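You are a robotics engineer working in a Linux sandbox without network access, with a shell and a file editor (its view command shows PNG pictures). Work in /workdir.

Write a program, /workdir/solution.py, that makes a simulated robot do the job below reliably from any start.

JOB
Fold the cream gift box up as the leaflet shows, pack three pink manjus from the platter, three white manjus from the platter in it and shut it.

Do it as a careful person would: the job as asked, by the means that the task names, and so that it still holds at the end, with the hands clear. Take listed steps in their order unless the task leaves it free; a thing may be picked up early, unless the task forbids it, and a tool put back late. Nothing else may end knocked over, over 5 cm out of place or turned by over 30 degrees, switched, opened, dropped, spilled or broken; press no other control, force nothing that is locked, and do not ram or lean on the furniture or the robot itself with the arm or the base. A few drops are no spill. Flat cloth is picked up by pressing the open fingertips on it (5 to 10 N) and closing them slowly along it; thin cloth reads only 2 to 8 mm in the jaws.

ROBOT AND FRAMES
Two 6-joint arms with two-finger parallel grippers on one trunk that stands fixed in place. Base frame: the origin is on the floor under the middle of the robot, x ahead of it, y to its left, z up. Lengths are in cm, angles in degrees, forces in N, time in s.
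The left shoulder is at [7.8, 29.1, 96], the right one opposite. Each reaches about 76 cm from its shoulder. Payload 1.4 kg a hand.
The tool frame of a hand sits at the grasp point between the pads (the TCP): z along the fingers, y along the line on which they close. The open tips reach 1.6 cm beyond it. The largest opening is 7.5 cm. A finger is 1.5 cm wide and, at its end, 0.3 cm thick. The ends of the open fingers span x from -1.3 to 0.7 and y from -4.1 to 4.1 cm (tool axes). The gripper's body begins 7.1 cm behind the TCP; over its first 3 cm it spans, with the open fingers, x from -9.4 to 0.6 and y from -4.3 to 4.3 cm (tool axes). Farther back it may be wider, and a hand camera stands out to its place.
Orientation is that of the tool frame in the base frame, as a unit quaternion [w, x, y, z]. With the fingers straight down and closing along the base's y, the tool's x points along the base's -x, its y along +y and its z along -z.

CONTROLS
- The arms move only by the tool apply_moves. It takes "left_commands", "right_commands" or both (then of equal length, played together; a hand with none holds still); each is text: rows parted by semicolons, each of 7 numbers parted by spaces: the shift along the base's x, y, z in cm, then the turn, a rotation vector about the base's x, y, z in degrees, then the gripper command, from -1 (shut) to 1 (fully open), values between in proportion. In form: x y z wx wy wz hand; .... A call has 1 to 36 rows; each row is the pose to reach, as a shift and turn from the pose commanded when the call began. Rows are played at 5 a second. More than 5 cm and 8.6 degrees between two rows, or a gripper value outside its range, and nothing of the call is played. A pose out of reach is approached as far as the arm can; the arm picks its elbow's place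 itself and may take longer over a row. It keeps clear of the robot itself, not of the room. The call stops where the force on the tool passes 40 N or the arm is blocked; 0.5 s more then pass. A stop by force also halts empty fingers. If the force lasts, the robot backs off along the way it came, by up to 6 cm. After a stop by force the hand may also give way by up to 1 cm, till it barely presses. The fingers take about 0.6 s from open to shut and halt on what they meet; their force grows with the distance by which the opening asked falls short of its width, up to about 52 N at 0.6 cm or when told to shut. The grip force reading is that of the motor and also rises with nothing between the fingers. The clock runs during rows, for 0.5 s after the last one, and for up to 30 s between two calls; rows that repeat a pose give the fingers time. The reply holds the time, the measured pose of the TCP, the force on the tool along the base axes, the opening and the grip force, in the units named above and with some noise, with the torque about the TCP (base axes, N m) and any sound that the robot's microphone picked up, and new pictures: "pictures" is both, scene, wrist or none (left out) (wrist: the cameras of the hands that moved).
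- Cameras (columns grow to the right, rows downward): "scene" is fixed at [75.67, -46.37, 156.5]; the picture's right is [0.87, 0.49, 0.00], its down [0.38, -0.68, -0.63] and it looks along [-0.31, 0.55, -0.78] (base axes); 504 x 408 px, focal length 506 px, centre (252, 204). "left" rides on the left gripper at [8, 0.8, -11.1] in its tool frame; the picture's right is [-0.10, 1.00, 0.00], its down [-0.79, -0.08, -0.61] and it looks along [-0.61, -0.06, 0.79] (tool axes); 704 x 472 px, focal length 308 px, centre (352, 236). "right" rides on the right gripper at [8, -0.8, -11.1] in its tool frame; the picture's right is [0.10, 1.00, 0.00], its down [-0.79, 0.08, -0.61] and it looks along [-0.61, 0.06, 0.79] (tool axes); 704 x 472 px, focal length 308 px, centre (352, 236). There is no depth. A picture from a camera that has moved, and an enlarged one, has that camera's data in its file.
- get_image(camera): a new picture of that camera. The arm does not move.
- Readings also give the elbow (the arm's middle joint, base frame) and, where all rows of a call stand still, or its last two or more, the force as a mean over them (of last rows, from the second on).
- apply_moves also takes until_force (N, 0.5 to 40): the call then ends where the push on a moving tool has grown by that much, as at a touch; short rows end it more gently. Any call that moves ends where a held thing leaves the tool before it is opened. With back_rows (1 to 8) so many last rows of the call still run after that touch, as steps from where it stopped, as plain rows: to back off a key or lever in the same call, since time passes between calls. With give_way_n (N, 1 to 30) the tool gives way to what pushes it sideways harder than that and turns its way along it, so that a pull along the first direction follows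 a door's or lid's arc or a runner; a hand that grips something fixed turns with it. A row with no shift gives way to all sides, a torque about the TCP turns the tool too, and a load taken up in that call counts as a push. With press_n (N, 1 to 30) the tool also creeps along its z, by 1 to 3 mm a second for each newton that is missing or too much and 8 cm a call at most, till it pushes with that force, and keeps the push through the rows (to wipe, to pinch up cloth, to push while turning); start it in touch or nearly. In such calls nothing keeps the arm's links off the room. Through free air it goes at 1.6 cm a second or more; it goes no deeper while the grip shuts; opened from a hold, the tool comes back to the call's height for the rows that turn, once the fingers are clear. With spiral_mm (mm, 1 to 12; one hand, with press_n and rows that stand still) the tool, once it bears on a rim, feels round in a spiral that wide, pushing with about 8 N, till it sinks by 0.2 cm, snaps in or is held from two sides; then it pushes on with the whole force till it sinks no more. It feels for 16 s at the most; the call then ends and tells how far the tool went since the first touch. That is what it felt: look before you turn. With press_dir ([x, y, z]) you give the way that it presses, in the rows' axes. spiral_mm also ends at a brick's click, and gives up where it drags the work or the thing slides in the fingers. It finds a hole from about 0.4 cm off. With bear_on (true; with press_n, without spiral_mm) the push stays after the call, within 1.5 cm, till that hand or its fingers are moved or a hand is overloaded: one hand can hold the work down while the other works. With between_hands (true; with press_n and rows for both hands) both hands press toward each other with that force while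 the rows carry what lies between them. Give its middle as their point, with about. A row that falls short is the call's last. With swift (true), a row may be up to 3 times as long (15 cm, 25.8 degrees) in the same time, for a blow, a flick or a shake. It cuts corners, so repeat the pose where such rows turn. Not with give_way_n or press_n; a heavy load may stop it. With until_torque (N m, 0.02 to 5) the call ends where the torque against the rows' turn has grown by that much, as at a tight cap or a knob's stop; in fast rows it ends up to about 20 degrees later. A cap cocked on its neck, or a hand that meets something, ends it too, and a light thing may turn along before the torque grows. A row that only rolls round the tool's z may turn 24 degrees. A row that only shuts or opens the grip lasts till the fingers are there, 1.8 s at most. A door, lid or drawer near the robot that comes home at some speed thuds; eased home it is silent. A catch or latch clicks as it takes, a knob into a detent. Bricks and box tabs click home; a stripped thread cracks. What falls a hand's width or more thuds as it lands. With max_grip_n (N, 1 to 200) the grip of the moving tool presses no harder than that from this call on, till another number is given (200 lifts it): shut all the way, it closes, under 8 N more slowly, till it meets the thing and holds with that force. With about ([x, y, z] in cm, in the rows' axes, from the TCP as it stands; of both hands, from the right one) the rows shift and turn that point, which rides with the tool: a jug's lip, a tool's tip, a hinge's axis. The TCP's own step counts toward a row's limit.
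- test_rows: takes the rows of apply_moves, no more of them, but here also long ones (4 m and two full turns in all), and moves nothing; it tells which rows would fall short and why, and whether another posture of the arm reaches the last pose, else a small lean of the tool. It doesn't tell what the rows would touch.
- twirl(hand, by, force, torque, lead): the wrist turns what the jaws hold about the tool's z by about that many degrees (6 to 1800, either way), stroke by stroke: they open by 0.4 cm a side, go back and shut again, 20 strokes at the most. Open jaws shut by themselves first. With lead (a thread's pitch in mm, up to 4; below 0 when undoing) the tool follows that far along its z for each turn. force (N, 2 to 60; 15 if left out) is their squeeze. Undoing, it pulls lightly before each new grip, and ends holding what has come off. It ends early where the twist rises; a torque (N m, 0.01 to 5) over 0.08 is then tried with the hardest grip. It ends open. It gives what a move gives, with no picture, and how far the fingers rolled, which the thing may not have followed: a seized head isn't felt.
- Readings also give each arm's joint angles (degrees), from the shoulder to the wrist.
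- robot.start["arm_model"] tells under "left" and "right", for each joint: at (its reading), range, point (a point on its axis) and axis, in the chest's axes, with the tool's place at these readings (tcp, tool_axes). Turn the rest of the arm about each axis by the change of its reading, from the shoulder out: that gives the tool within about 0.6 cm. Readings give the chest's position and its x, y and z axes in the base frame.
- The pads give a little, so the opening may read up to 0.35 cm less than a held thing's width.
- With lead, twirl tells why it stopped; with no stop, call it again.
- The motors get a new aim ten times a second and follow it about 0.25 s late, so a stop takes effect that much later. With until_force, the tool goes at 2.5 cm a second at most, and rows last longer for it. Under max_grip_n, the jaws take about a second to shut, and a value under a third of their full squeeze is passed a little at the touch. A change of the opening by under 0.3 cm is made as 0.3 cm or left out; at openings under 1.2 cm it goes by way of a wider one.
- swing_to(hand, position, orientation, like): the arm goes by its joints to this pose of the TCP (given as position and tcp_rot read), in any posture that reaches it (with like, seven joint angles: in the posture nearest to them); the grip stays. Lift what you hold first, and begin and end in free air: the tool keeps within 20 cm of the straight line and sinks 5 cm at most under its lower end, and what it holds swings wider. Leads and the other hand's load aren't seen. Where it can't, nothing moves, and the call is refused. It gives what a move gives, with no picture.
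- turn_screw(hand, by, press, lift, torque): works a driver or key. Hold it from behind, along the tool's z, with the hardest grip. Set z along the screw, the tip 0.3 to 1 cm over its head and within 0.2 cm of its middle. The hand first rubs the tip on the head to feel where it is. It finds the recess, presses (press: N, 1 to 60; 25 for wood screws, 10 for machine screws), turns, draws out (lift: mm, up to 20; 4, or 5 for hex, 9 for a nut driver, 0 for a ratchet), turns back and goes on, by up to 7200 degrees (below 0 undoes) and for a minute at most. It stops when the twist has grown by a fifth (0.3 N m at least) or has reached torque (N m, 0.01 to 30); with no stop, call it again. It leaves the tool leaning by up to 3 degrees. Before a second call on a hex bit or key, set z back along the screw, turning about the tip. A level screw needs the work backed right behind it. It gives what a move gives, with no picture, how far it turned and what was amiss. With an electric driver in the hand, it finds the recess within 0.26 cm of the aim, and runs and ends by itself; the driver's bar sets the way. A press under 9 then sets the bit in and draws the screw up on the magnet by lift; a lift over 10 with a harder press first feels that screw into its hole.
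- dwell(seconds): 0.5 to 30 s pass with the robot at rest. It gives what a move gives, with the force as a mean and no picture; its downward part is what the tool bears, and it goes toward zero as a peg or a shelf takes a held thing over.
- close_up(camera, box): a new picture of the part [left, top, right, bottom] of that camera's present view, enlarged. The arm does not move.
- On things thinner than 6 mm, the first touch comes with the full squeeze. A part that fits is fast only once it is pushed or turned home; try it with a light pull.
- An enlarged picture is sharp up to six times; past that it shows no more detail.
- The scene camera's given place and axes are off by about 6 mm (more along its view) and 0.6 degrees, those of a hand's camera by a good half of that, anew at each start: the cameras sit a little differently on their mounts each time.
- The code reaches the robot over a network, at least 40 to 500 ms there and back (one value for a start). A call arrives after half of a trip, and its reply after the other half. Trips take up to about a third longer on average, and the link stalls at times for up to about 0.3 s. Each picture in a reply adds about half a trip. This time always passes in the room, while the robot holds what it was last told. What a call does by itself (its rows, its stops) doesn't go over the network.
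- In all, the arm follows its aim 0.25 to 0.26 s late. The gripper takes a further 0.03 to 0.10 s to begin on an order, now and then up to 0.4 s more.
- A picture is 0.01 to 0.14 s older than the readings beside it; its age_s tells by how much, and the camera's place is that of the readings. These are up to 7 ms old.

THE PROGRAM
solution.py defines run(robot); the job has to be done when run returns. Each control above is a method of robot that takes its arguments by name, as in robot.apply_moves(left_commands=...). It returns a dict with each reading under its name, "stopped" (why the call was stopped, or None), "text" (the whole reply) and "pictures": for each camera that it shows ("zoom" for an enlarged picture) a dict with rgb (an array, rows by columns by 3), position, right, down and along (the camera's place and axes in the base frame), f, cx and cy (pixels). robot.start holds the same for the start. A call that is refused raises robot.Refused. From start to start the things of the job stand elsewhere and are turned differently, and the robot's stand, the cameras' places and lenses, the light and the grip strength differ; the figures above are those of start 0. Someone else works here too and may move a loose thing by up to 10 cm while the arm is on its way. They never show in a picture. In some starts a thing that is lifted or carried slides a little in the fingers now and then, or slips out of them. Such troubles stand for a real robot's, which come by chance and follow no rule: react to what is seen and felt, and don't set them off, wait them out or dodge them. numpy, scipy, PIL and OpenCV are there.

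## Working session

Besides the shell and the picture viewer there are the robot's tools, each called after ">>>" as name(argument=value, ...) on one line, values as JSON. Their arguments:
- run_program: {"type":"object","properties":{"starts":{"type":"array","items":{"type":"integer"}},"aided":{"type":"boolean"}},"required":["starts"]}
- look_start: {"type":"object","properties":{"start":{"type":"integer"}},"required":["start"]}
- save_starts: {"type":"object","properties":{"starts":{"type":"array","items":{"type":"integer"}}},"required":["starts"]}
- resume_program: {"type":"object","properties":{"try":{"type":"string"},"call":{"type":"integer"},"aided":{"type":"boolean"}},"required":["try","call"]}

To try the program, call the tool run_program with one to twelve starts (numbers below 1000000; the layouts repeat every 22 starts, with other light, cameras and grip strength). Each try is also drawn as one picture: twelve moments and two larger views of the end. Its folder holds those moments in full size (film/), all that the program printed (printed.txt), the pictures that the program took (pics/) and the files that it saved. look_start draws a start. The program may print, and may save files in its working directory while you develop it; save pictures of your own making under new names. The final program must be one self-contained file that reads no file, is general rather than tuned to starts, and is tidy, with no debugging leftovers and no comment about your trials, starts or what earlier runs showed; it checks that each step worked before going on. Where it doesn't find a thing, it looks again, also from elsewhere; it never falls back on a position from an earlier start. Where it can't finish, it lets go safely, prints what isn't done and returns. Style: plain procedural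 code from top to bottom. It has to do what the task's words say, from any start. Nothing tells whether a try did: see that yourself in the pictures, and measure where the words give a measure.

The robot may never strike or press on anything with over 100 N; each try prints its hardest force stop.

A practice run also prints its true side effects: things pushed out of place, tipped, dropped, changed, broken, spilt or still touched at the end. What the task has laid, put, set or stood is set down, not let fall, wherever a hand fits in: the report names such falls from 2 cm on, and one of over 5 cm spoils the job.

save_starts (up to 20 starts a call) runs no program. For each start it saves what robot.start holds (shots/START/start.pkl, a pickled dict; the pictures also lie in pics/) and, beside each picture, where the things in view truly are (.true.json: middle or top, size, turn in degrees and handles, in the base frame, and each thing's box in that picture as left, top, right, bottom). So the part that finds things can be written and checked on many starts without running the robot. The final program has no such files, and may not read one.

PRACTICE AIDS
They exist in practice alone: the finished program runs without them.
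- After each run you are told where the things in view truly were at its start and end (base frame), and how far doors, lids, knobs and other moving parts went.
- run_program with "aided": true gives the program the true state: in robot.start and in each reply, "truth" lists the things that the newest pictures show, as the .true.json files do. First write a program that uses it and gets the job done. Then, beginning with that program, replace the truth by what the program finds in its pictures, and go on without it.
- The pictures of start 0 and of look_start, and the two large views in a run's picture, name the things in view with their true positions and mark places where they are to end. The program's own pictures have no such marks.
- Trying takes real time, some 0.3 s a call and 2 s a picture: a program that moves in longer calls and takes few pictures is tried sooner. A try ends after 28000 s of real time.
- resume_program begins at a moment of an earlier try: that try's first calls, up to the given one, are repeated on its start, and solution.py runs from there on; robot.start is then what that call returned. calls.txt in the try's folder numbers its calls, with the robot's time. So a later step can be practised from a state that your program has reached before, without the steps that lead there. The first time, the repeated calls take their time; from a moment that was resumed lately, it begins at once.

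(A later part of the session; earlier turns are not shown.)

```bash
cd /workdir; ls; ls runs | tail -20; cat mk.sh; wc -l src/*.py
```

```text
__pycache__
bak
dev
lg.sh
mk.sh
mont.py
pics
runs
shots
solution.py
src
start0
tab.py
view
097_start57
097_start62
098_start100
098_start101
098_start102
098_start103
098_start104
098_start105
098_start106
098_start107
098_start108
098_start109
098_start110
098_start111
099_start106
099_start108
099_start22
099_start26
099_start31
099_start39
#!/bin/bash
# ./mk.sh aided|seeing|final ["RESUME tuple"] [extra files]
cd /workdir; mode=$1; resume=${2:-None}; shift; shift
case $mode in
aided) ( cat src/[12356]*.py; echo 'SL=[SLOT,mirror(SLOT)]'; sed -e '/^from model/d' -e 's/project(/project0(/g' -e 's/SLOTS/SL/' dev/edge.py; cat dev/vis0.py dev/hooks.py dev/aided.py "$@"; echo "RESUME=$resume" ) > solution.py;;
seeing) ( cat src/[1-6]*.py dev/hooks.py dev/watch.py "$@"; echo "RESUME=$resume" ) > solution.py;;
final) cat src/[1-6]*.py | sed -e '/  #D$/d' -e 's/; show(.*  #S$//' > solution.py;;
esac
python3 -m py_compile solution.py
   327 src/1_core.py
    87 src/2_box.py
   302 src/3_room.py
   635 src/4_see.py
   512 src/5_fold.py
   374 src/6_pack.py
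  2237 total
```

```bash
cd /workdir; diff -r src bak/src_098 | head -80
```

```text
diff -r src/1_core.py bak/src_098/1_core.py
230d229
<                     print('   short', h, short, f, q, S['aim'][h], S['reply'][h + '_joint angles'], posture(h, p1, R1, 0))  #D
287d285
<         if reply['stopped']: print('   joints', *[S['reply'][h + '_joint angles'] for h in rows], *[S['reply'][h + '_contact_force'] for h in rows], *[batch[-1][h]['sent'].round() for h in rows])  #D
diff -r src/5_fold.py bak/src_098/5_fold.py
446,448d445
<     with suppress(Stop):
<         work(a, b, [dict(tipped, gap=1.8)], hold=2); show('loose', [h])  #S
<         press_home(h, 24, 2)
```

```bash
cd /workdir; cp -r src bak/src_099; cat src/5_fold.py
```

```text
# ---------------------------------------------------------------- holding the box and working on it

def persist(what, done, step, creases, place=None, tries=7):
    """Repeat a step, each time a little differently, until a look at the box shows that it has worked."""
    cramped = 0
    for attempt in range(tries + 1):
        if done():
            return
        if attempt == tries:
            raise Trouble('could not ' + what)
        if place:
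            S['attempt'], S['cramped'] = attempt, cramped
            place()
        S['attempt'] = attempt
        try:
            step()
        except Trouble as trouble:
            print('Trying to %s: %s' % (what, trouble))
            cramped += isinstance(trouble, NoRoom)
            withdraw()
        S['attempt'] = 0
        look(*creases)


def angle(name):
    return S['angle'].get(name, 0.0)


def finger(R, toward, point, gap, push, **state):
    """A waypoint that puts the tip of one finger, the one that lies in the direction given, at a point."""
    return way(point - np.sign(R[:, 1] @ toward) * gap / 2 * R[:, 1], R, gap, push, **state)


def holds(spots, path, force, states=()):
    """Ways for a hand to press the card down at one of the spots while the path is played."""
    strongest = max((w['push'] * [1, 1, 0] for w in path if w['push'] is not None), key=np.linalg.norm)
    states = [w['angle'] for w, v in zip(path, path[1:] + [way()]) if w['angle'] != v['angle']] + list(states)
    moments = [way(push=np.zeros(3), **state) for state in states] + [way(push=-0.7 * strongest)]

    def helpers(h):
        options = []
        for (x, y, extra), pitch, side in product(spots, (-15, 0, 15, 25, 35, 45), range(-30, 31, 15)):
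            p = W(x, y, 0.3)
            load = force * (max(0, pitch - 15) / 150 * radial(h, p) - UP)
            for roll in range(-90, 91, 45):
                R = tool(h, p, pitch, side, roll)
                cost = extra + abs(pitch) / 60 + max(0, pitch - 25) / 15 + abs(side) / 40 + abs(roll) / 300
                path = [dict(w, p=p, R=R, gap=0.0, push=load + w['push']) for w in moments] + [way(p - 2.5 * R[:, 2], R, 0.0)]
                options.append((cost, h, path, ('table',)))
        return options
    return helpers


def in_line(a, b):
    """The cost of holding beside the line of the working hand's push."""
    w = max((w for w in a['path'] if w['push'] is not None), key=lambda w: np.linalg.norm(w['push'][:2]))
    return abs(cross(w['p'] - b['path'][0]['p'], w['push'])[2]) / 22


def take_places(options, spots, what, force, extra=in_line, states=()):
    """Choose a path, set the other hand lightly on the box and go to the path's beginning."""
    a, b = choose_pair(options, holds(spots, options[0][2], force, states), what, extra)
    h, w = b['hand'], b['path'][0]
    travel(h, w['p'] - 2.5 * w['R'][:, 2], w['R'], 0.0, confirm_box)
    S['holder'] = h
    move(speed=0.7, **{h: [way(w['p'] + 0.4 * UP), way(w['p'], push=6 * unit(w['push']))]})
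    if pose(h)[0][2] > TABLE + 1.5:
        raise Trouble('the holding hand has met something')
    travel(a['hand'], *[a['path'][0][key] for key in ('p', 'R', 'gap')])
    return a, b


def work(a, b, path, speed=1.0, hold=0, **options):
    """Play a path while the other hand presses and takes up most of the sideways force."""
    load = b['path'][0]['push']
    counter = [way(push=None if w['push'] is None else load - 0.7 * w['push'] * [1, 1, 0]) for w in path]
    for left in range(4, 0, -1):
        try:
            move(speed=speed, hold=hold, options=options, **{a['hand']: path, b['hand']: counter})
            break
        except Slip:
            show('slip')  #D
            if left == 1 or len(path) > 1:
                raise
    if np.linalg.norm(miss(a['hand'])) > 3:
        raise Trouble('the %s hand is held up' % a['hand'])


def trimmed(a, b, w):
    """Go to a waypoint, adding to the push what the hand's error shows to be missing."""
    h = a['hand']
    for _ in range(5):
        work(a, b, [dict(w, push=w['push'] + a.setdefault('trim', np.zeros(3)))], 0.6)
        T, O, P, A = chain(h, S['aim'][h])
        J = np.radians(cross(A, T + O @ TIP - P))
        trim = a['trim'] + 0.7 * np.linalg.solve(0.573 * J.T @ (GIVE[:, None] * J), miss(h))
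        a['trim'] = trim * min(1, 8 / max(np.linalg.norm(trim), 1e-6))
        if np.linalg.norm(miss(h)) < 0.45:
            break


def back_off(a, b, path):
    """Let the panel spring back along the given waypoints, and lift the hand."""
    path = [dict(w, push=np.zeros(3)) for w in path]
    work(a, b, path + [way(path[-1]['p'] + 3.5 * UP)])


def release(h):
    p, R = aim(h)
    move(speed=1.0, **{h: [way(push=np.zeros(3)), way(p - 2.5 * R[:, 2])]})
    S['holder'] = None


def leave(a, b):
    release(b['hand'])
    park(a['hand'], b['hand'])


# ---------------------------------------------------------------- moving the box
DODGES = [(0, 0, 0), (0, -2, 7), (0, 1.5, -7), (-2.5, -3, 0), (2.5, 1, 5), (-3, 0, -5)]  # shifts and turns off a work place


def side_grips():
    """Ways to take the box by a standing side."""
    options = []
    for h, (name, sx), y, camera, lean in product(HANDS, (('ls', -1), ('rs', 1)), (-4, 0, 3, 5.5), (-1, 1), (0, 0.3, 0.6)):
        if angle(name) > 60:
            R = leaning((0, lean, -1), (0, camera, 0))
            p = on_panel(name, sx * 13.2, y)[0]
            path = [way(p - 4 * R[:, 2], R, 4.0), way(p, R, 4.0), way(p, R, 0.0)]
            options.append((abs(y - 3) / 10 + 2 * lean, h, path, (name,)))
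    return options


def base_presses():
    """Ways to drag the box with both open fingertips on its base."""
    options = []
    for h, x, y, pitch, roll in product(HANDS, (-4, 0, 4), (-3, 3), (0, 15, 30, 45), (0, -45, 45)):
        if not (pitch and roll):
            p = W(x, y, 0.3)
            R = tool(h, p, pitch, 0, roll)
            path = [way(p - 3 * R[:, 2], R, 7.0), way(p + 0.4 * UP, R, 7.0), way(p, R, 7.0, -9 * UP)]
            options.append((3 + pitch / 40 + abs(x) / 10 + (y < 0) / 2, h, path, ('table',)))
    return options


def carry(goal):
    """Slide the box to another place and bearing. Fingertips on its base slip, and take it only part of the way."""
    def at_goal(path):
        return [dict(w, p=goal[0] + spin @ (w['p'] - now[0]), R=spin @ w['R']) for w in path[::-1]]

    now, found = S['box'], []
    spin = goal[1] @ now[1].T
    for cost, h, path, touch in side_grips() + base_presses():
        S['box'] = goal
        room = rate(h, at_goal(path), touch)[0]
        S['box'] = now
        if room > 0:
            found.append((cost + max(0, 1.5 - room), h, path, touch))
    a = choose(found, 'move the box')
    h, path, end = a['hand'], a['path'], at_goal(a['path'])
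    travel(h, path[0]['p'], path[0]['R'], path[0]['gap'], confirm_box)
    move(speed=1.0, hold=3, options=dict(max_grip_n=200), **{h: path[1:]})
    if end[0]['gap']:
        lead = end[0]['push'] + 4 * unit(end[0]['p'] - path[-1]['p'])
        move(speed=1.0, spin=3, hold=1, **{h: [way(push=lead), dict(end[0], push=lead)]}); show('dragged', [h])  #S
        place_box((0.6 * goal[0] + 0.4 * now[0], turn(0.3 * rotvec(spin)) @ now[1]))
    else:
        move(speed=1.0, spin=3, hold=1, **{h: dict(end[0], p=end[0]['p'] + 0.2 * UP)}); show('moved', [h])  #S
        place_box(goal)
    move(speed=1.0, **{h: [dict(end[1], push=np.zeros(3)), way(), way(), end[2]]})
    park(h)


def beside_platter(box, shift=0):
    """The room on the table between the box at a place and the platter, were that shifted."""
    corners, (centre, axes, half) = corners_of(box), S['things']['platter']
    outline = np.concatenate(np.linspace(corners, np.roll(corners, -1, 0), 12))
    return box_distance(((outline - centre - shift) @ axes)[:, :2], half[:2]).min()


def work_place(u, v, on_table=9.0, aside=1.3, dodge=(0, 0, 0)):
    """The box at its bearing and as near to the given place as the other things and the table's edge allow."""
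    spin = turn(dodge[2] * UP)
    v, farthest = max(v + dodge[1], S['front'] + on_table), S['back'] - corners_of((np.zeros(3), spin))[:, 1].max()
    for left, back in sorted(product(np.arange(0, 16, 0.25), (0, 0.75, 1.5)), key=lambda d: d[0] + d[1] / 2):
        box = BEARING @ [u + dodge[0] - left, min(v + back, farthest), TABLE], spin @ BEARING
        if beside_platter(box) > aside:
            break
    return box


def bring(*place):
    """Get the box to a work place: more exactly where the work has failed twice, and a little off it where room was lacking."""
    def there():
        goal = work_place(*place, dodge=dodge)
        shift, spin = between(S['box'], goal)
        return max(np.linalg.norm(shift) / 1.5, abs(spin[2]) / 4) < next(limits, 1.0)

    dodge = DODGES[max(0, S['cramped'] - 1)]
    limits = iter([0.4] * (S['attempt'] == 2 or S['cramped'] == S['attempt'] == 1))
    persist('move the box', there, lambda: carry(work_place(*place, dodge=dodge)), ())


# ---------------------------------------------------------------- folding

def brush(name, x, y, outward, states, camera, tilt, lift, squeeze, follow=0.0, lean=0.0):
    """Waypoints that raise a flat panel by the grip of one pad on its edge."""
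    edge, P0 = on_panel(name, x, y)
    out = P0 @ [*outward, 0]
    along = cross(UP, out)
    R0 = frame(-UP - 0.07 * out + tilt * along, camera * along)
    path = [finger(R0, out, edge + d * out + (z - 0.15) * UP, 6.5, -down * UP - inward * out)
            for d, z, down, inward in ((1.2, 2.5, 0, 0), (1.1, 0.5, 0, 0), (0.9, 0, 2.5, 0), (0, 0, 2.5, squeeze))]
    for i, state in enumerate(states):
        edge, P = on_panel(name, x, y, **state)
        R = turn(follow * rotvec(P @ P0.T)) @ turn(lean * i / len(states) * along) @ R0
        push = P @ [-squeeze * outward[0], -squeeze * outward[1], lift * min(1, (i + 1) / 3)]
        path.append(finger(R, out, edge - 0.15 * P[:, 2], 6.5, push, **state))
    return path + [way(path[-1]['p'] + 1.5 * out, R, 6.5, np.zeros(3), **state)]


def scoop(name, x, y, outward, states, forces, squeeze, camera, tilt, deep=1.5, gap=3.8):
    """Waypoints that push a raised panel over: with a pad behind its edge, past the upright with the tip on its face."""
    out, path = V(*outward, 0), []
    along = cross(UP, out)
    for state, force in zip(states, forces):
        edge, P = on_panel(name, x, y, **state)
        r, t = P @ [*outward, 0], P[:, 2]
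        slope = np.degrees(np.arctan2(r @ UP, r @ out))
        lean = np.interp(slope, [35, 90], [0.2, 0.07])
        depth = np.interp(slope, [30, 70], [deep - 0.55, deep])
        point = edge - 0.15 * t - depth * (unit(UP + lean * out) if slope < 90 else r)
        point[2] = max(point[2], TABLE)
        push = force * t - np.interp(slope, [25, 70], [squeeze, 0]) * r
        R = frame(-UP - lean * out + tilt * along, camera * along)
        path.append(finger(R, out, point, np.interp(slope, [25, 75], [6.5, gap]), push, **state))
    first = path[0]
    low = -1.5 * UP * (first['p'][2] < TABLE + 0.8)
    before = dict(first, p=first['p'] + 1.2 * out, push=low)
    above = dict(before, p=before['p'] + (deep + 2) * UP, push=np.zeros(3))
    return [above, before, dict(first, push=first['push'] * [1, 1, 0] + low)] + path


# Points on a panel's edge, its outward direction, places to hold the card, and the force that its crease takes.
FOLDS = {'ls': ([(-15.2, y) for y in range(-6, 7, 2)], (-1, 0), list(product((3, 6), (-5, -2.5, 0, 2.5, 5))), 3.8),
         'rs': ([(15.2, y) for y in range(-6, 7, 2)], (1, 0), list(product((-3, -6), (-5, -2.5, 0, 2.5, 5))), 3.8),
         'llw': ([(-13.95, y) for y in (19, 21, 23)], (-1, 0), list(product((2, 4.5, 7), (15.5, 17.5, 19.5))), 4.8),
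         'rlw': ([(13.95, y) for y in (19, 21, 23)], (1, 0), list(product((-2, -4.5, -7), (15.5, 17.5, 19.5))), 4.8),
         'lf': ([(x, 31.35) for x in (-6, -3, 0, 3, 6)], (0, 1), list(product((-6, -3, 0, 3, 6), (17.5, 19))), 4.5)}


def fold_up(name, last):
    """Raise a side, a wing or the flap from the table and bend it to the given angle."""
    points, outward, spots, force = FOLDS[name]
    now, side = angle(name), name in ('ls', 'rs')
    first = max(now, 10)
    angles = np.linspace(first, last, max(4, int(last - first) // 9))
    forces = force * np.interp(angles, [first, first + 13, max(100, first + 14), 162], [0.2, 0.8, 0.9, 1.6])
    if side:
        forces = forces + np.interp(angles, [128, 145], [0, 2.5]) if last > 100 else np.ones(len(angles))
    lift = force * (1, 1.15, 0.9, 1.3)[S['attempt'] % 4]
    touch = ('table', name) + (name[0] + 'fe', name[0] + 'be') * side
    options = []
    for h, point, camera, tilt in product(HANDS, points, (-1, 1), (0, -0.1, 0.1, -0.2, 0.2)):
        path = scoop(name, *point, outward, [{name: a} for a in angles], forces, 1.4 * force, camera, tilt)
        if now < 6:
            states = [{name: a} for a in range(5, 36, 5)]
            path = brush(name, *point, outward, states, camera, tilt, lift, 2.1 * max(lift, 4.5)) + path[1:]
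        options.append((abs(tilt) * 10 + side * (abs(point[1]) / 12 + (SIDE[h] == outward[0])), h, path, touch))
    a, b = take_places(options, [(x, y, 0) for x, y in spots], 'fold the ' + TITLES[name], 19.0 + 3 * (S['attempt'] > 0))
    path = a['path']
    if now < 6:
        work(a, b, path[1:11], 0.7, 12); show('up', [a['hand']])  #S
        work(a, b, path[11:12])
        path = path[11:]
    work(a, b, path[1:3], 0.5)
    work(a, b, path[3:], hold=1); show('over', [a['hand']])  #S
    if last > 100:
        call('dwell', seconds=8)
    back_off(a, b, path[-2:len(path) * 4 // 9:-1])
    S['angle'][name] = 0.66 * (last - 10) if last > 100 else 85
    leave(a, b)


def fold_ear(name, last):
    """Pinch an ear from above, so far out that the fingers clear the side, and turn it round its upright crease."""
    sx, sy, wall = (1 if name[0] == 'r' else -1), (1 if name[1] == 'b' else -1), name[0] + 's'
    strokes, options = ([(0, last), (0, 105)] if angle(name) < 40 else [(0, last), (14, last)]), []
    leans = [(lean, lean) for lean in np.arange(-4, 5) * 0.15] + [(0.6, 0.3), (0.8, 0.4)]
    for h, camera, lean, upright, (ahead, end) in product(HANDS, (-1, 1), leans, (84, 87, 90), strokes):
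        slant = np.arctan(lean[1]) + 0.74 * (camera == sy)
        out, path = np.clip(10.6 + 2.3 * np.tan(slant), 11, 12.6), []
        for a, s in zip(np.linspace(angle(name), end, 11), [min(angle(wall), upright)] + [upright] * 10):
            point = on_panel(name, sx * 12.9, sy * out, **{name: a, wall: s})[0]
            P = on_panel(name, 0, 0, **{name: max(a, angle(name) + ahead), wall: upright})[1]
            R = P @ frame([-sx, sy * np.interp(a, [20, 150], lean), 0], [0, camera, 0])
            path.append(way(point, R, 0.0, np.zeros(3), **{name: a, wall: s}))
        sprung = min(path, key=lambda w: abs(w['angle'][name] - 0.62 * end))
        before, after = [[dict(w, p=w['p'] - back * w['R'][:, 2], gap=3.0) for back in (4, 0)] for w in (path[0], sprung)]
        cost = 2 * abs(lean[0]) + np.ptp(lean) + (upright - 84) / 8 + ahead / 20 + (3 if end < last else 9 * max(0, slant - 0.55))
        options.append((cost, h, before + path + after[::-1], (name, wall)))
    spots = [(-sx * x, -sy * y, max(0, abs(y) - 5) / 15) for x in (0, 5.5) for y in (-10.5, -4.5, 0, 4.5, 10.5)]
    spots += [(x, 17, 0.9) for x in (-6, 0, 6)]
    a, b = take_places(options, spots, 'fold the ' + TITLES[name], 12.0, lambda a, b: 0.0)
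    path = a['path']
    work(a, b, path[1:2])
    work(a, b, path[2:3], hold=5, max_grip_n=25); show('pinch', [a['hand']])  #S
    work(a, b, path[3:-2], hold=1); show('over', [a['hand']])  #S
    call('dwell', seconds=7)
    work(a, b, [w for w in path[-3:1:-1] if w['angle'][name] >= path[-1]['angle'][name]]); show('back', [a['hand']])  #S
    work(a, b, path[-2:-1], hold=3)
    work(a, b, path[-1:], max_grip_n=200)
    S['angle'].update(path[-1]['angle'])
    leave(a, b)


def set_crease(name, fold, last, least, most, place):
    """Fold a panel, further each time, until it stays at the least angle."""
    tried = []

    def step():
        short = least + 3 - angle(name) if tried and angle(name) > least - 14 else 0
        tried.append(min(most, (tried or [last])[-1] + short / 0.66))
        fold(name, tried[-1])

    persist('fold the ' + TITLES[name], lambda: angle(name) >= least, step, (name,), place)


def lift_front():
    """Raise the front strip a little by its side edge."""
    states = [dict(fw=a, wt=0.15 * a, iw=0.15 * a) for a in (1, 2.5, 5, 8, 12, 16, 20, 24, 28, 32)]
    options = []
    for h, sx, camera, follow in product(HANDS, (-1, 1), (-1, 1), (0, 0.3, 0.6)):
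        path = brush('iw', sx * 9.72, -15.5, (sx, 0), states, camera, 0, 1.5, 9.0, follow, 10)
        path.append(dict(path[-1], p=path[-1]['p'] + 3 * UP))
        options.append(((SIDE[h] == sx) + 1 - follow, h, path, ('table', 'iw', 'wt', 'fw')))
    a, b = take_places(options, list(product((-4, -2, 0, 2, 4), (-6.5, -5, -3), [0])), 'lift the front', 23.0)
    work(a, b, a['path'][1:-2], 0.7); show('up', [a['hand']])  #S
    call('dwell', seconds=4)
    work(a, b, a['path'][-2:])
    S['angle']['fw'] = 12
    leave(a, b)


def raise_front():
    """Raise the front wall, and crease the wall top by turning the pinched inner wall against it."""
    angles, total = np.linspace(angle('fw'), 78, 9), angle('wt') + angle('iw')
    states = [strip_at(a, total + np.interp(a, [angles[0], angles[0] + 30], [0, 12])) for a in angles]
    options = []
    for h, x, camera, tilt, low in product(HANDS, (-2.5, 0, 2.5), (-1, 1), (0, -0.15, 0.15), (8, 16, 26)):
        path = scoop('iw', x, -18.22, (0, -1), states, [1.7] * 9, 2.0, camera, tilt, 2.0, 6.5)
        G = frame([tilt, 1, 0], [camera, 0, 0])
        for fw, bend, force in [(76, 14, 0), (76, 14, 0), (60, 35, 4), (43, 58, 5), (low + 8, 80, 6), (low, 92, 6), (30, 60, 0)]:
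            state = strip_at(fw, bend)
            point, P = on_panel('iw', x, -15.2, **state)
            push = on_panel('fw', 0, 0, **state)[1] @ [0, -force, -0.8 * force]
            path.append(way(point, P @ G, 3.0 * (len(path) == 12), push, **state))
        path += [dict(path[-1], gap=4.0), dict(path[-1], p=path[-1]['p'] - 4.5 * path[-1]['R'][:, 2], gap=4.0)]
        options.append((abs(x) / 12 + abs(tilt) * 5 + abs(low - 16) / 30, h, path, ('table', 'iw', 'wt', 'fw')))
    spots = [(x, y, max(0, y) / 5) for x in (-6, -3, 0, 3, 6) for y in (-1, 1.5, 4)]
    a, b = take_places(options, spots, 'raise the front', 18.0)
    h, path = a['hand'], a['path']
    work(a, b, path[1:12]); show('over', [h])  #S
    work(a, b, path[12:13], 0.7)
    work(a, b, path[13:14], 3.0, 4, max_grip_n=200); show('pinch', [h])  #S
    work(a, b, path[14:18], hold=1); show('bent', [h])  #S
    call('dwell', seconds=7)
    for w in path[18:]:
        work(a, b, [w], hold=2)
    S['angle'].update(strip_at(26, 55))
    leave(a, b)


# The front wall's angle, the total bend of the wall top and the downward push, on the way over the ears and to the pinch.
ROLL = [(80, 88, 3), (84, 103, 4), (87, 118, 6), (89, 131, 8)]
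CLOSE = [(90, 141, 11), (90, 148, 14), (90, 155, 17)]
LOCKED = dict(fw=90, wt=80, iw=100, rs=90, ls=90, rfe=90, lfe=90)


def roll_paths():
    """Ways to push the front strip over the ears with one finger, to pinch it, and to tip the hand till its palm lies on it."""
    inward, options = V(0, 1, 0), []
    fw, total = angle('fw'), angle('wt') + angle('iw')
    states = [(fw - 12, total, 0)] + [(fw + f * max(0, 74 - fw), total + 12 * f, 2 * f) for f in np.linspace(0, 1, 4)]
    states += [s for s in ROLL if s[1] > min(total + 15, 125)] + CLOSE
    for h, camera, tilt, lean in product(HANDS, (-1, 1), (0, 0.15, -0.15), (0.1, 0.2)):
        x, path = 3.8 * camera, []
        for fw, total, force in states:
            R = leaning((tilt * camera, lean * np.interp(total, [100, 150], [1, 0]), -1), (camera, 0, 0))
            state = strip_at(fw, total)
            point, P = on_panel('iw', x, -17.3, **state)
            point = point - 0.15 * P[:, 2] - np.interp(fw + total, [50, 85, 97, 163, 180], [1.1, 0.55, 0.3, 0.22, 0]) * inward
            wall = on_panel('fw', x, -12.75, **state)[0] - 0.15 * inward
            span = abs((point - wall) @ R[:, 1]) + np.interp(fw + total, [187, 205, 220], [1.7, 0.7, 0.2])
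            push = force * P[:, 2] * ([1, 1, 1] if force < 2.5 else UP) if force < 10 else -force * UP
            path.append(finger(R, inward, point, min(span, 7.5) * (fw + total > 110), push, **state))
        shut = [way(W(x, -7.25, 2.3), R, 0.0, np.zeros(3), **strip_at(90, 180))
                for R in (R, leaning((0.53 * camera, 0, -1), (camera, 0, 0)))]
        path = [dict(path[0], p=path[0]['p'] + 3 * UP)] + path + shut
        options.append((abs(tilt) * 5 + (0.2 - lean) * 3, h, path, ('iw', 'wt', 'fw', 'rfe', 'lfe', 'base', 'palm')))
    return options


def press_home(h, force, lever):
    """Bear on the wall top with the palm, tipping the hand on so that the fingers take none of the load."""
    T, O = true_chain(h, led(h, S['aim'][h], -force * UP, PALM))[:2]
    spin = turn(lever * O[:, 1])
    move(speed=1.4, **{h: way(T + O @ PALM + spin @ O @ (TIP - PALM), spin @ O)}); show('down', [h])  #S
    call('dwell', seconds=2); show('dwell', [h])  #S


def roll_front():
    """Roll the front strip over the ears, pinch it and press it down till its tabs click into the base."""
    spots = [(x, y, max(0, y - 2) / 5) for x in (-6, -3, 0, 3, 6) for y in (2, 4, 5.5)]
    swing = [strip_at(93, total) for total in range(60, 130, 10)]
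    a, b = take_places(roll_paths(), spots, 'roll the front', 16.0, lambda a, b: 0.0, swing)
    h, (*path, upright, tipped), S['clicks'] = a['hand'], a['path'], 0
    work(a, b, path[1:6]); show('raised', [h])  #S
    for w in path[6:-3]:
        trimmed(a, b, w); show('roll %d' % sum(w['angle'].values()), [h])  #S
    for w in path[-3:]:
        if pose(h)[0][2] > TABLE + 2.85:
            work(a, b, [dict(w, gap=0.0)], 0.6, 1, max_grip_n=12); show('close', [h])  #S
    for grip, force, lever in ((12, 29, 8), (12, 29, 8), (12, 32, 10), (10, 32, 14), (16, 35, 14), (10, 35, 10), (12, 35, 18)):
        with suppress(Stop):
            work(a, b, [dict(upright, push=-6 * UP)], hold=4, max_grip_n=200); show('pinch', [h])  #S
        pinched = S['reply'][h + '_finger_gap'] < 1.15
        if pinched and pose(h)[0][2] < TABLE + 3.2:
            with suppress(Stop):
                work(a, b, [dict(upright, gap=1.2)], hold=2, max_grip_n=grip)
                work(a, b, [upright], hold=5); show('eased', [h])  #S
                work(a, b, [tipped], hold=1); show('tipped', [h])  #S
                press_home(h, force, lever)
            if S['clicks'] >= 2:
                break
            work(a, b, [tipped]); show('relaxed', [h])  #S
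        with suppress(Stop):
            sink = np.clip(2 - 3 * miss(h)[2], 0, 7) if pinched else 15
            work(a, b, [dict(upright, push=-sink * UP)], hold=3, max_grip_n=5); show('seat', [h])  #S
    else:
        work(a, b, [dict(upright, gap=7.5)], hold=5)
        raise Trouble('the tabs do not click')
    with suppress(Stop):
        work(a, b, [dict(tipped, gap=1.8)], hold=2); show('loose', [h])  #S
        press_home(h, 24, 2)
    S['angle'].update(LOCKED)
    withdraw()


def tilt_tray(last):
    """Crease the back wall by tipping the tray over it while the lid lies on the table."""
    states = [dict(base=a, bw=a) for a in np.linspace(0, last, 6)]
    options = []
    for h, sx, y, lean, flip in product(HANDS, (-1, 1), (-3, 0, 3), (0, 0.2, 0.4, 0.6, 0.8), (-1, 1)):
        name, toward = 'ls' if sx < 0 else 'rs', unit([-sx, lean, 0])
        G = frame(toward, flip * cross(UP, toward))
        places = [on_panel(name, sx * 12.6, y, **state) for state in states]
        path = [way(p, P @ G, 0.0, -3 * UP * (i > 0), **states[i]) for i, (p, P) in enumerate(places)]
        opened = [dict(path[0], p=path[0]['p'] - back * path[0]['R'][:, 2], gap=4.0) for back in (5, 0)]
        options.append((abs(y) / 6 + abs(lean - 0.4), h, opened + path, (name,)))
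    a = choose(options, 'crease the back wall')
    h, path = a['hand'], a['path']
    travel(h, path[0]['p'], path[0]['R'], 4.0, confirm_box)
    move(speed=1.0, hold=3, options=dict(max_grip_n=200), **{h: path[1:3]})
    move(speed=1.0, spin=3, **{h: path[3:]})
    call('dwell', seconds=6)
    move(speed=1.0, spin=3, hold=1, **{h: path[-2:1:-1]})
    move(speed=1.0, **{h: [path[1], way(), way(), path[0]]})
    S['angle']['bw'] = 0.42 * last
    park(h)


def raise_a_side():
    """Raise a side where the blank lies, so that there is something to carry it by; drag a far blank nearer first."""
    far = S['attempt'] < 3 and max(from_shoulder(h, S['box'][0]) for h in HANDS) > 58.5
    for name in () if far else ('rs', 'ls') if S['attempt'] == 4 else ('ls', 'rs'):
        with suppress(NoRoom):
            return fold_up(name, 147)
    carry(work_place(17, 36, 9, 2))


def fold_tray():
    """Steps 2 to 6 of the leaflet: the sides, the ears and the double front wall."""
    def straighten():
        bring(22, 39, 9 if angle('fw') > 6 else 16)
        for name in tops:
            persist('straighten the ' + TITLES[name], lambda: angle(name) > min(tops[name] - 4, 80),
                    lambda: fold_up(name, 94), (name,), tries=3)

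    tops = {}
    persist('raise a side', lambda: max(angle('ls'), angle('rs')) > 60, raise_a_side, ('ls', 'rs'), tries=7)
    for name in ('ls', 'rs'):
        set_crease(name, fold_up, 147, 78, 152, lambda: bring(17, 36, 9, 3))
        tops[name] = angle(name)
    for name, last in (('lbe', 154), ('rbe', 154), ('rfe', 150)):
        set_crease(name, fold_ear, last, 84, 166, lambda: bring(16.5, 35.5))
    set_crease('lfe', fold_ear, 150, 84, 166, lambda: bring(22, 39, 16))
    persist('raise the front wall', lambda: angle('fw') > 12 and angle('wt') + angle('iw') > 30,
            lambda: raise_front() if angle('fw') > 6 else lift_front(), ('fw', 'wt'), straighten)
    persist('lock the front wall', lambda: angle('fw') > (72 if S['clicks'] >= 2 else 84), roll_front, ('fw', 'wt', 'iw'), straighten)
    S['angle'].update(LOCKED)
    S['fixed'] = set(LOCKED)


def fold_lid():
    """Steps 7 and 8 of the leaflet: the back wall, the wings and the tuck flap."""
    for name, *angles in (('lf', 113, 58, 120), ('rlw', 151, 88, 164), ('llw', 151, 88, 164)):
        set_crease(name, fold_up, *angles, lambda: bring(9.5, 26, 2.5))
    persist('raise the back wall', lambda: angle('bw') > 15, lambda: tilt_tray(60), ('bw',), lambda: bring(20, 32))
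```

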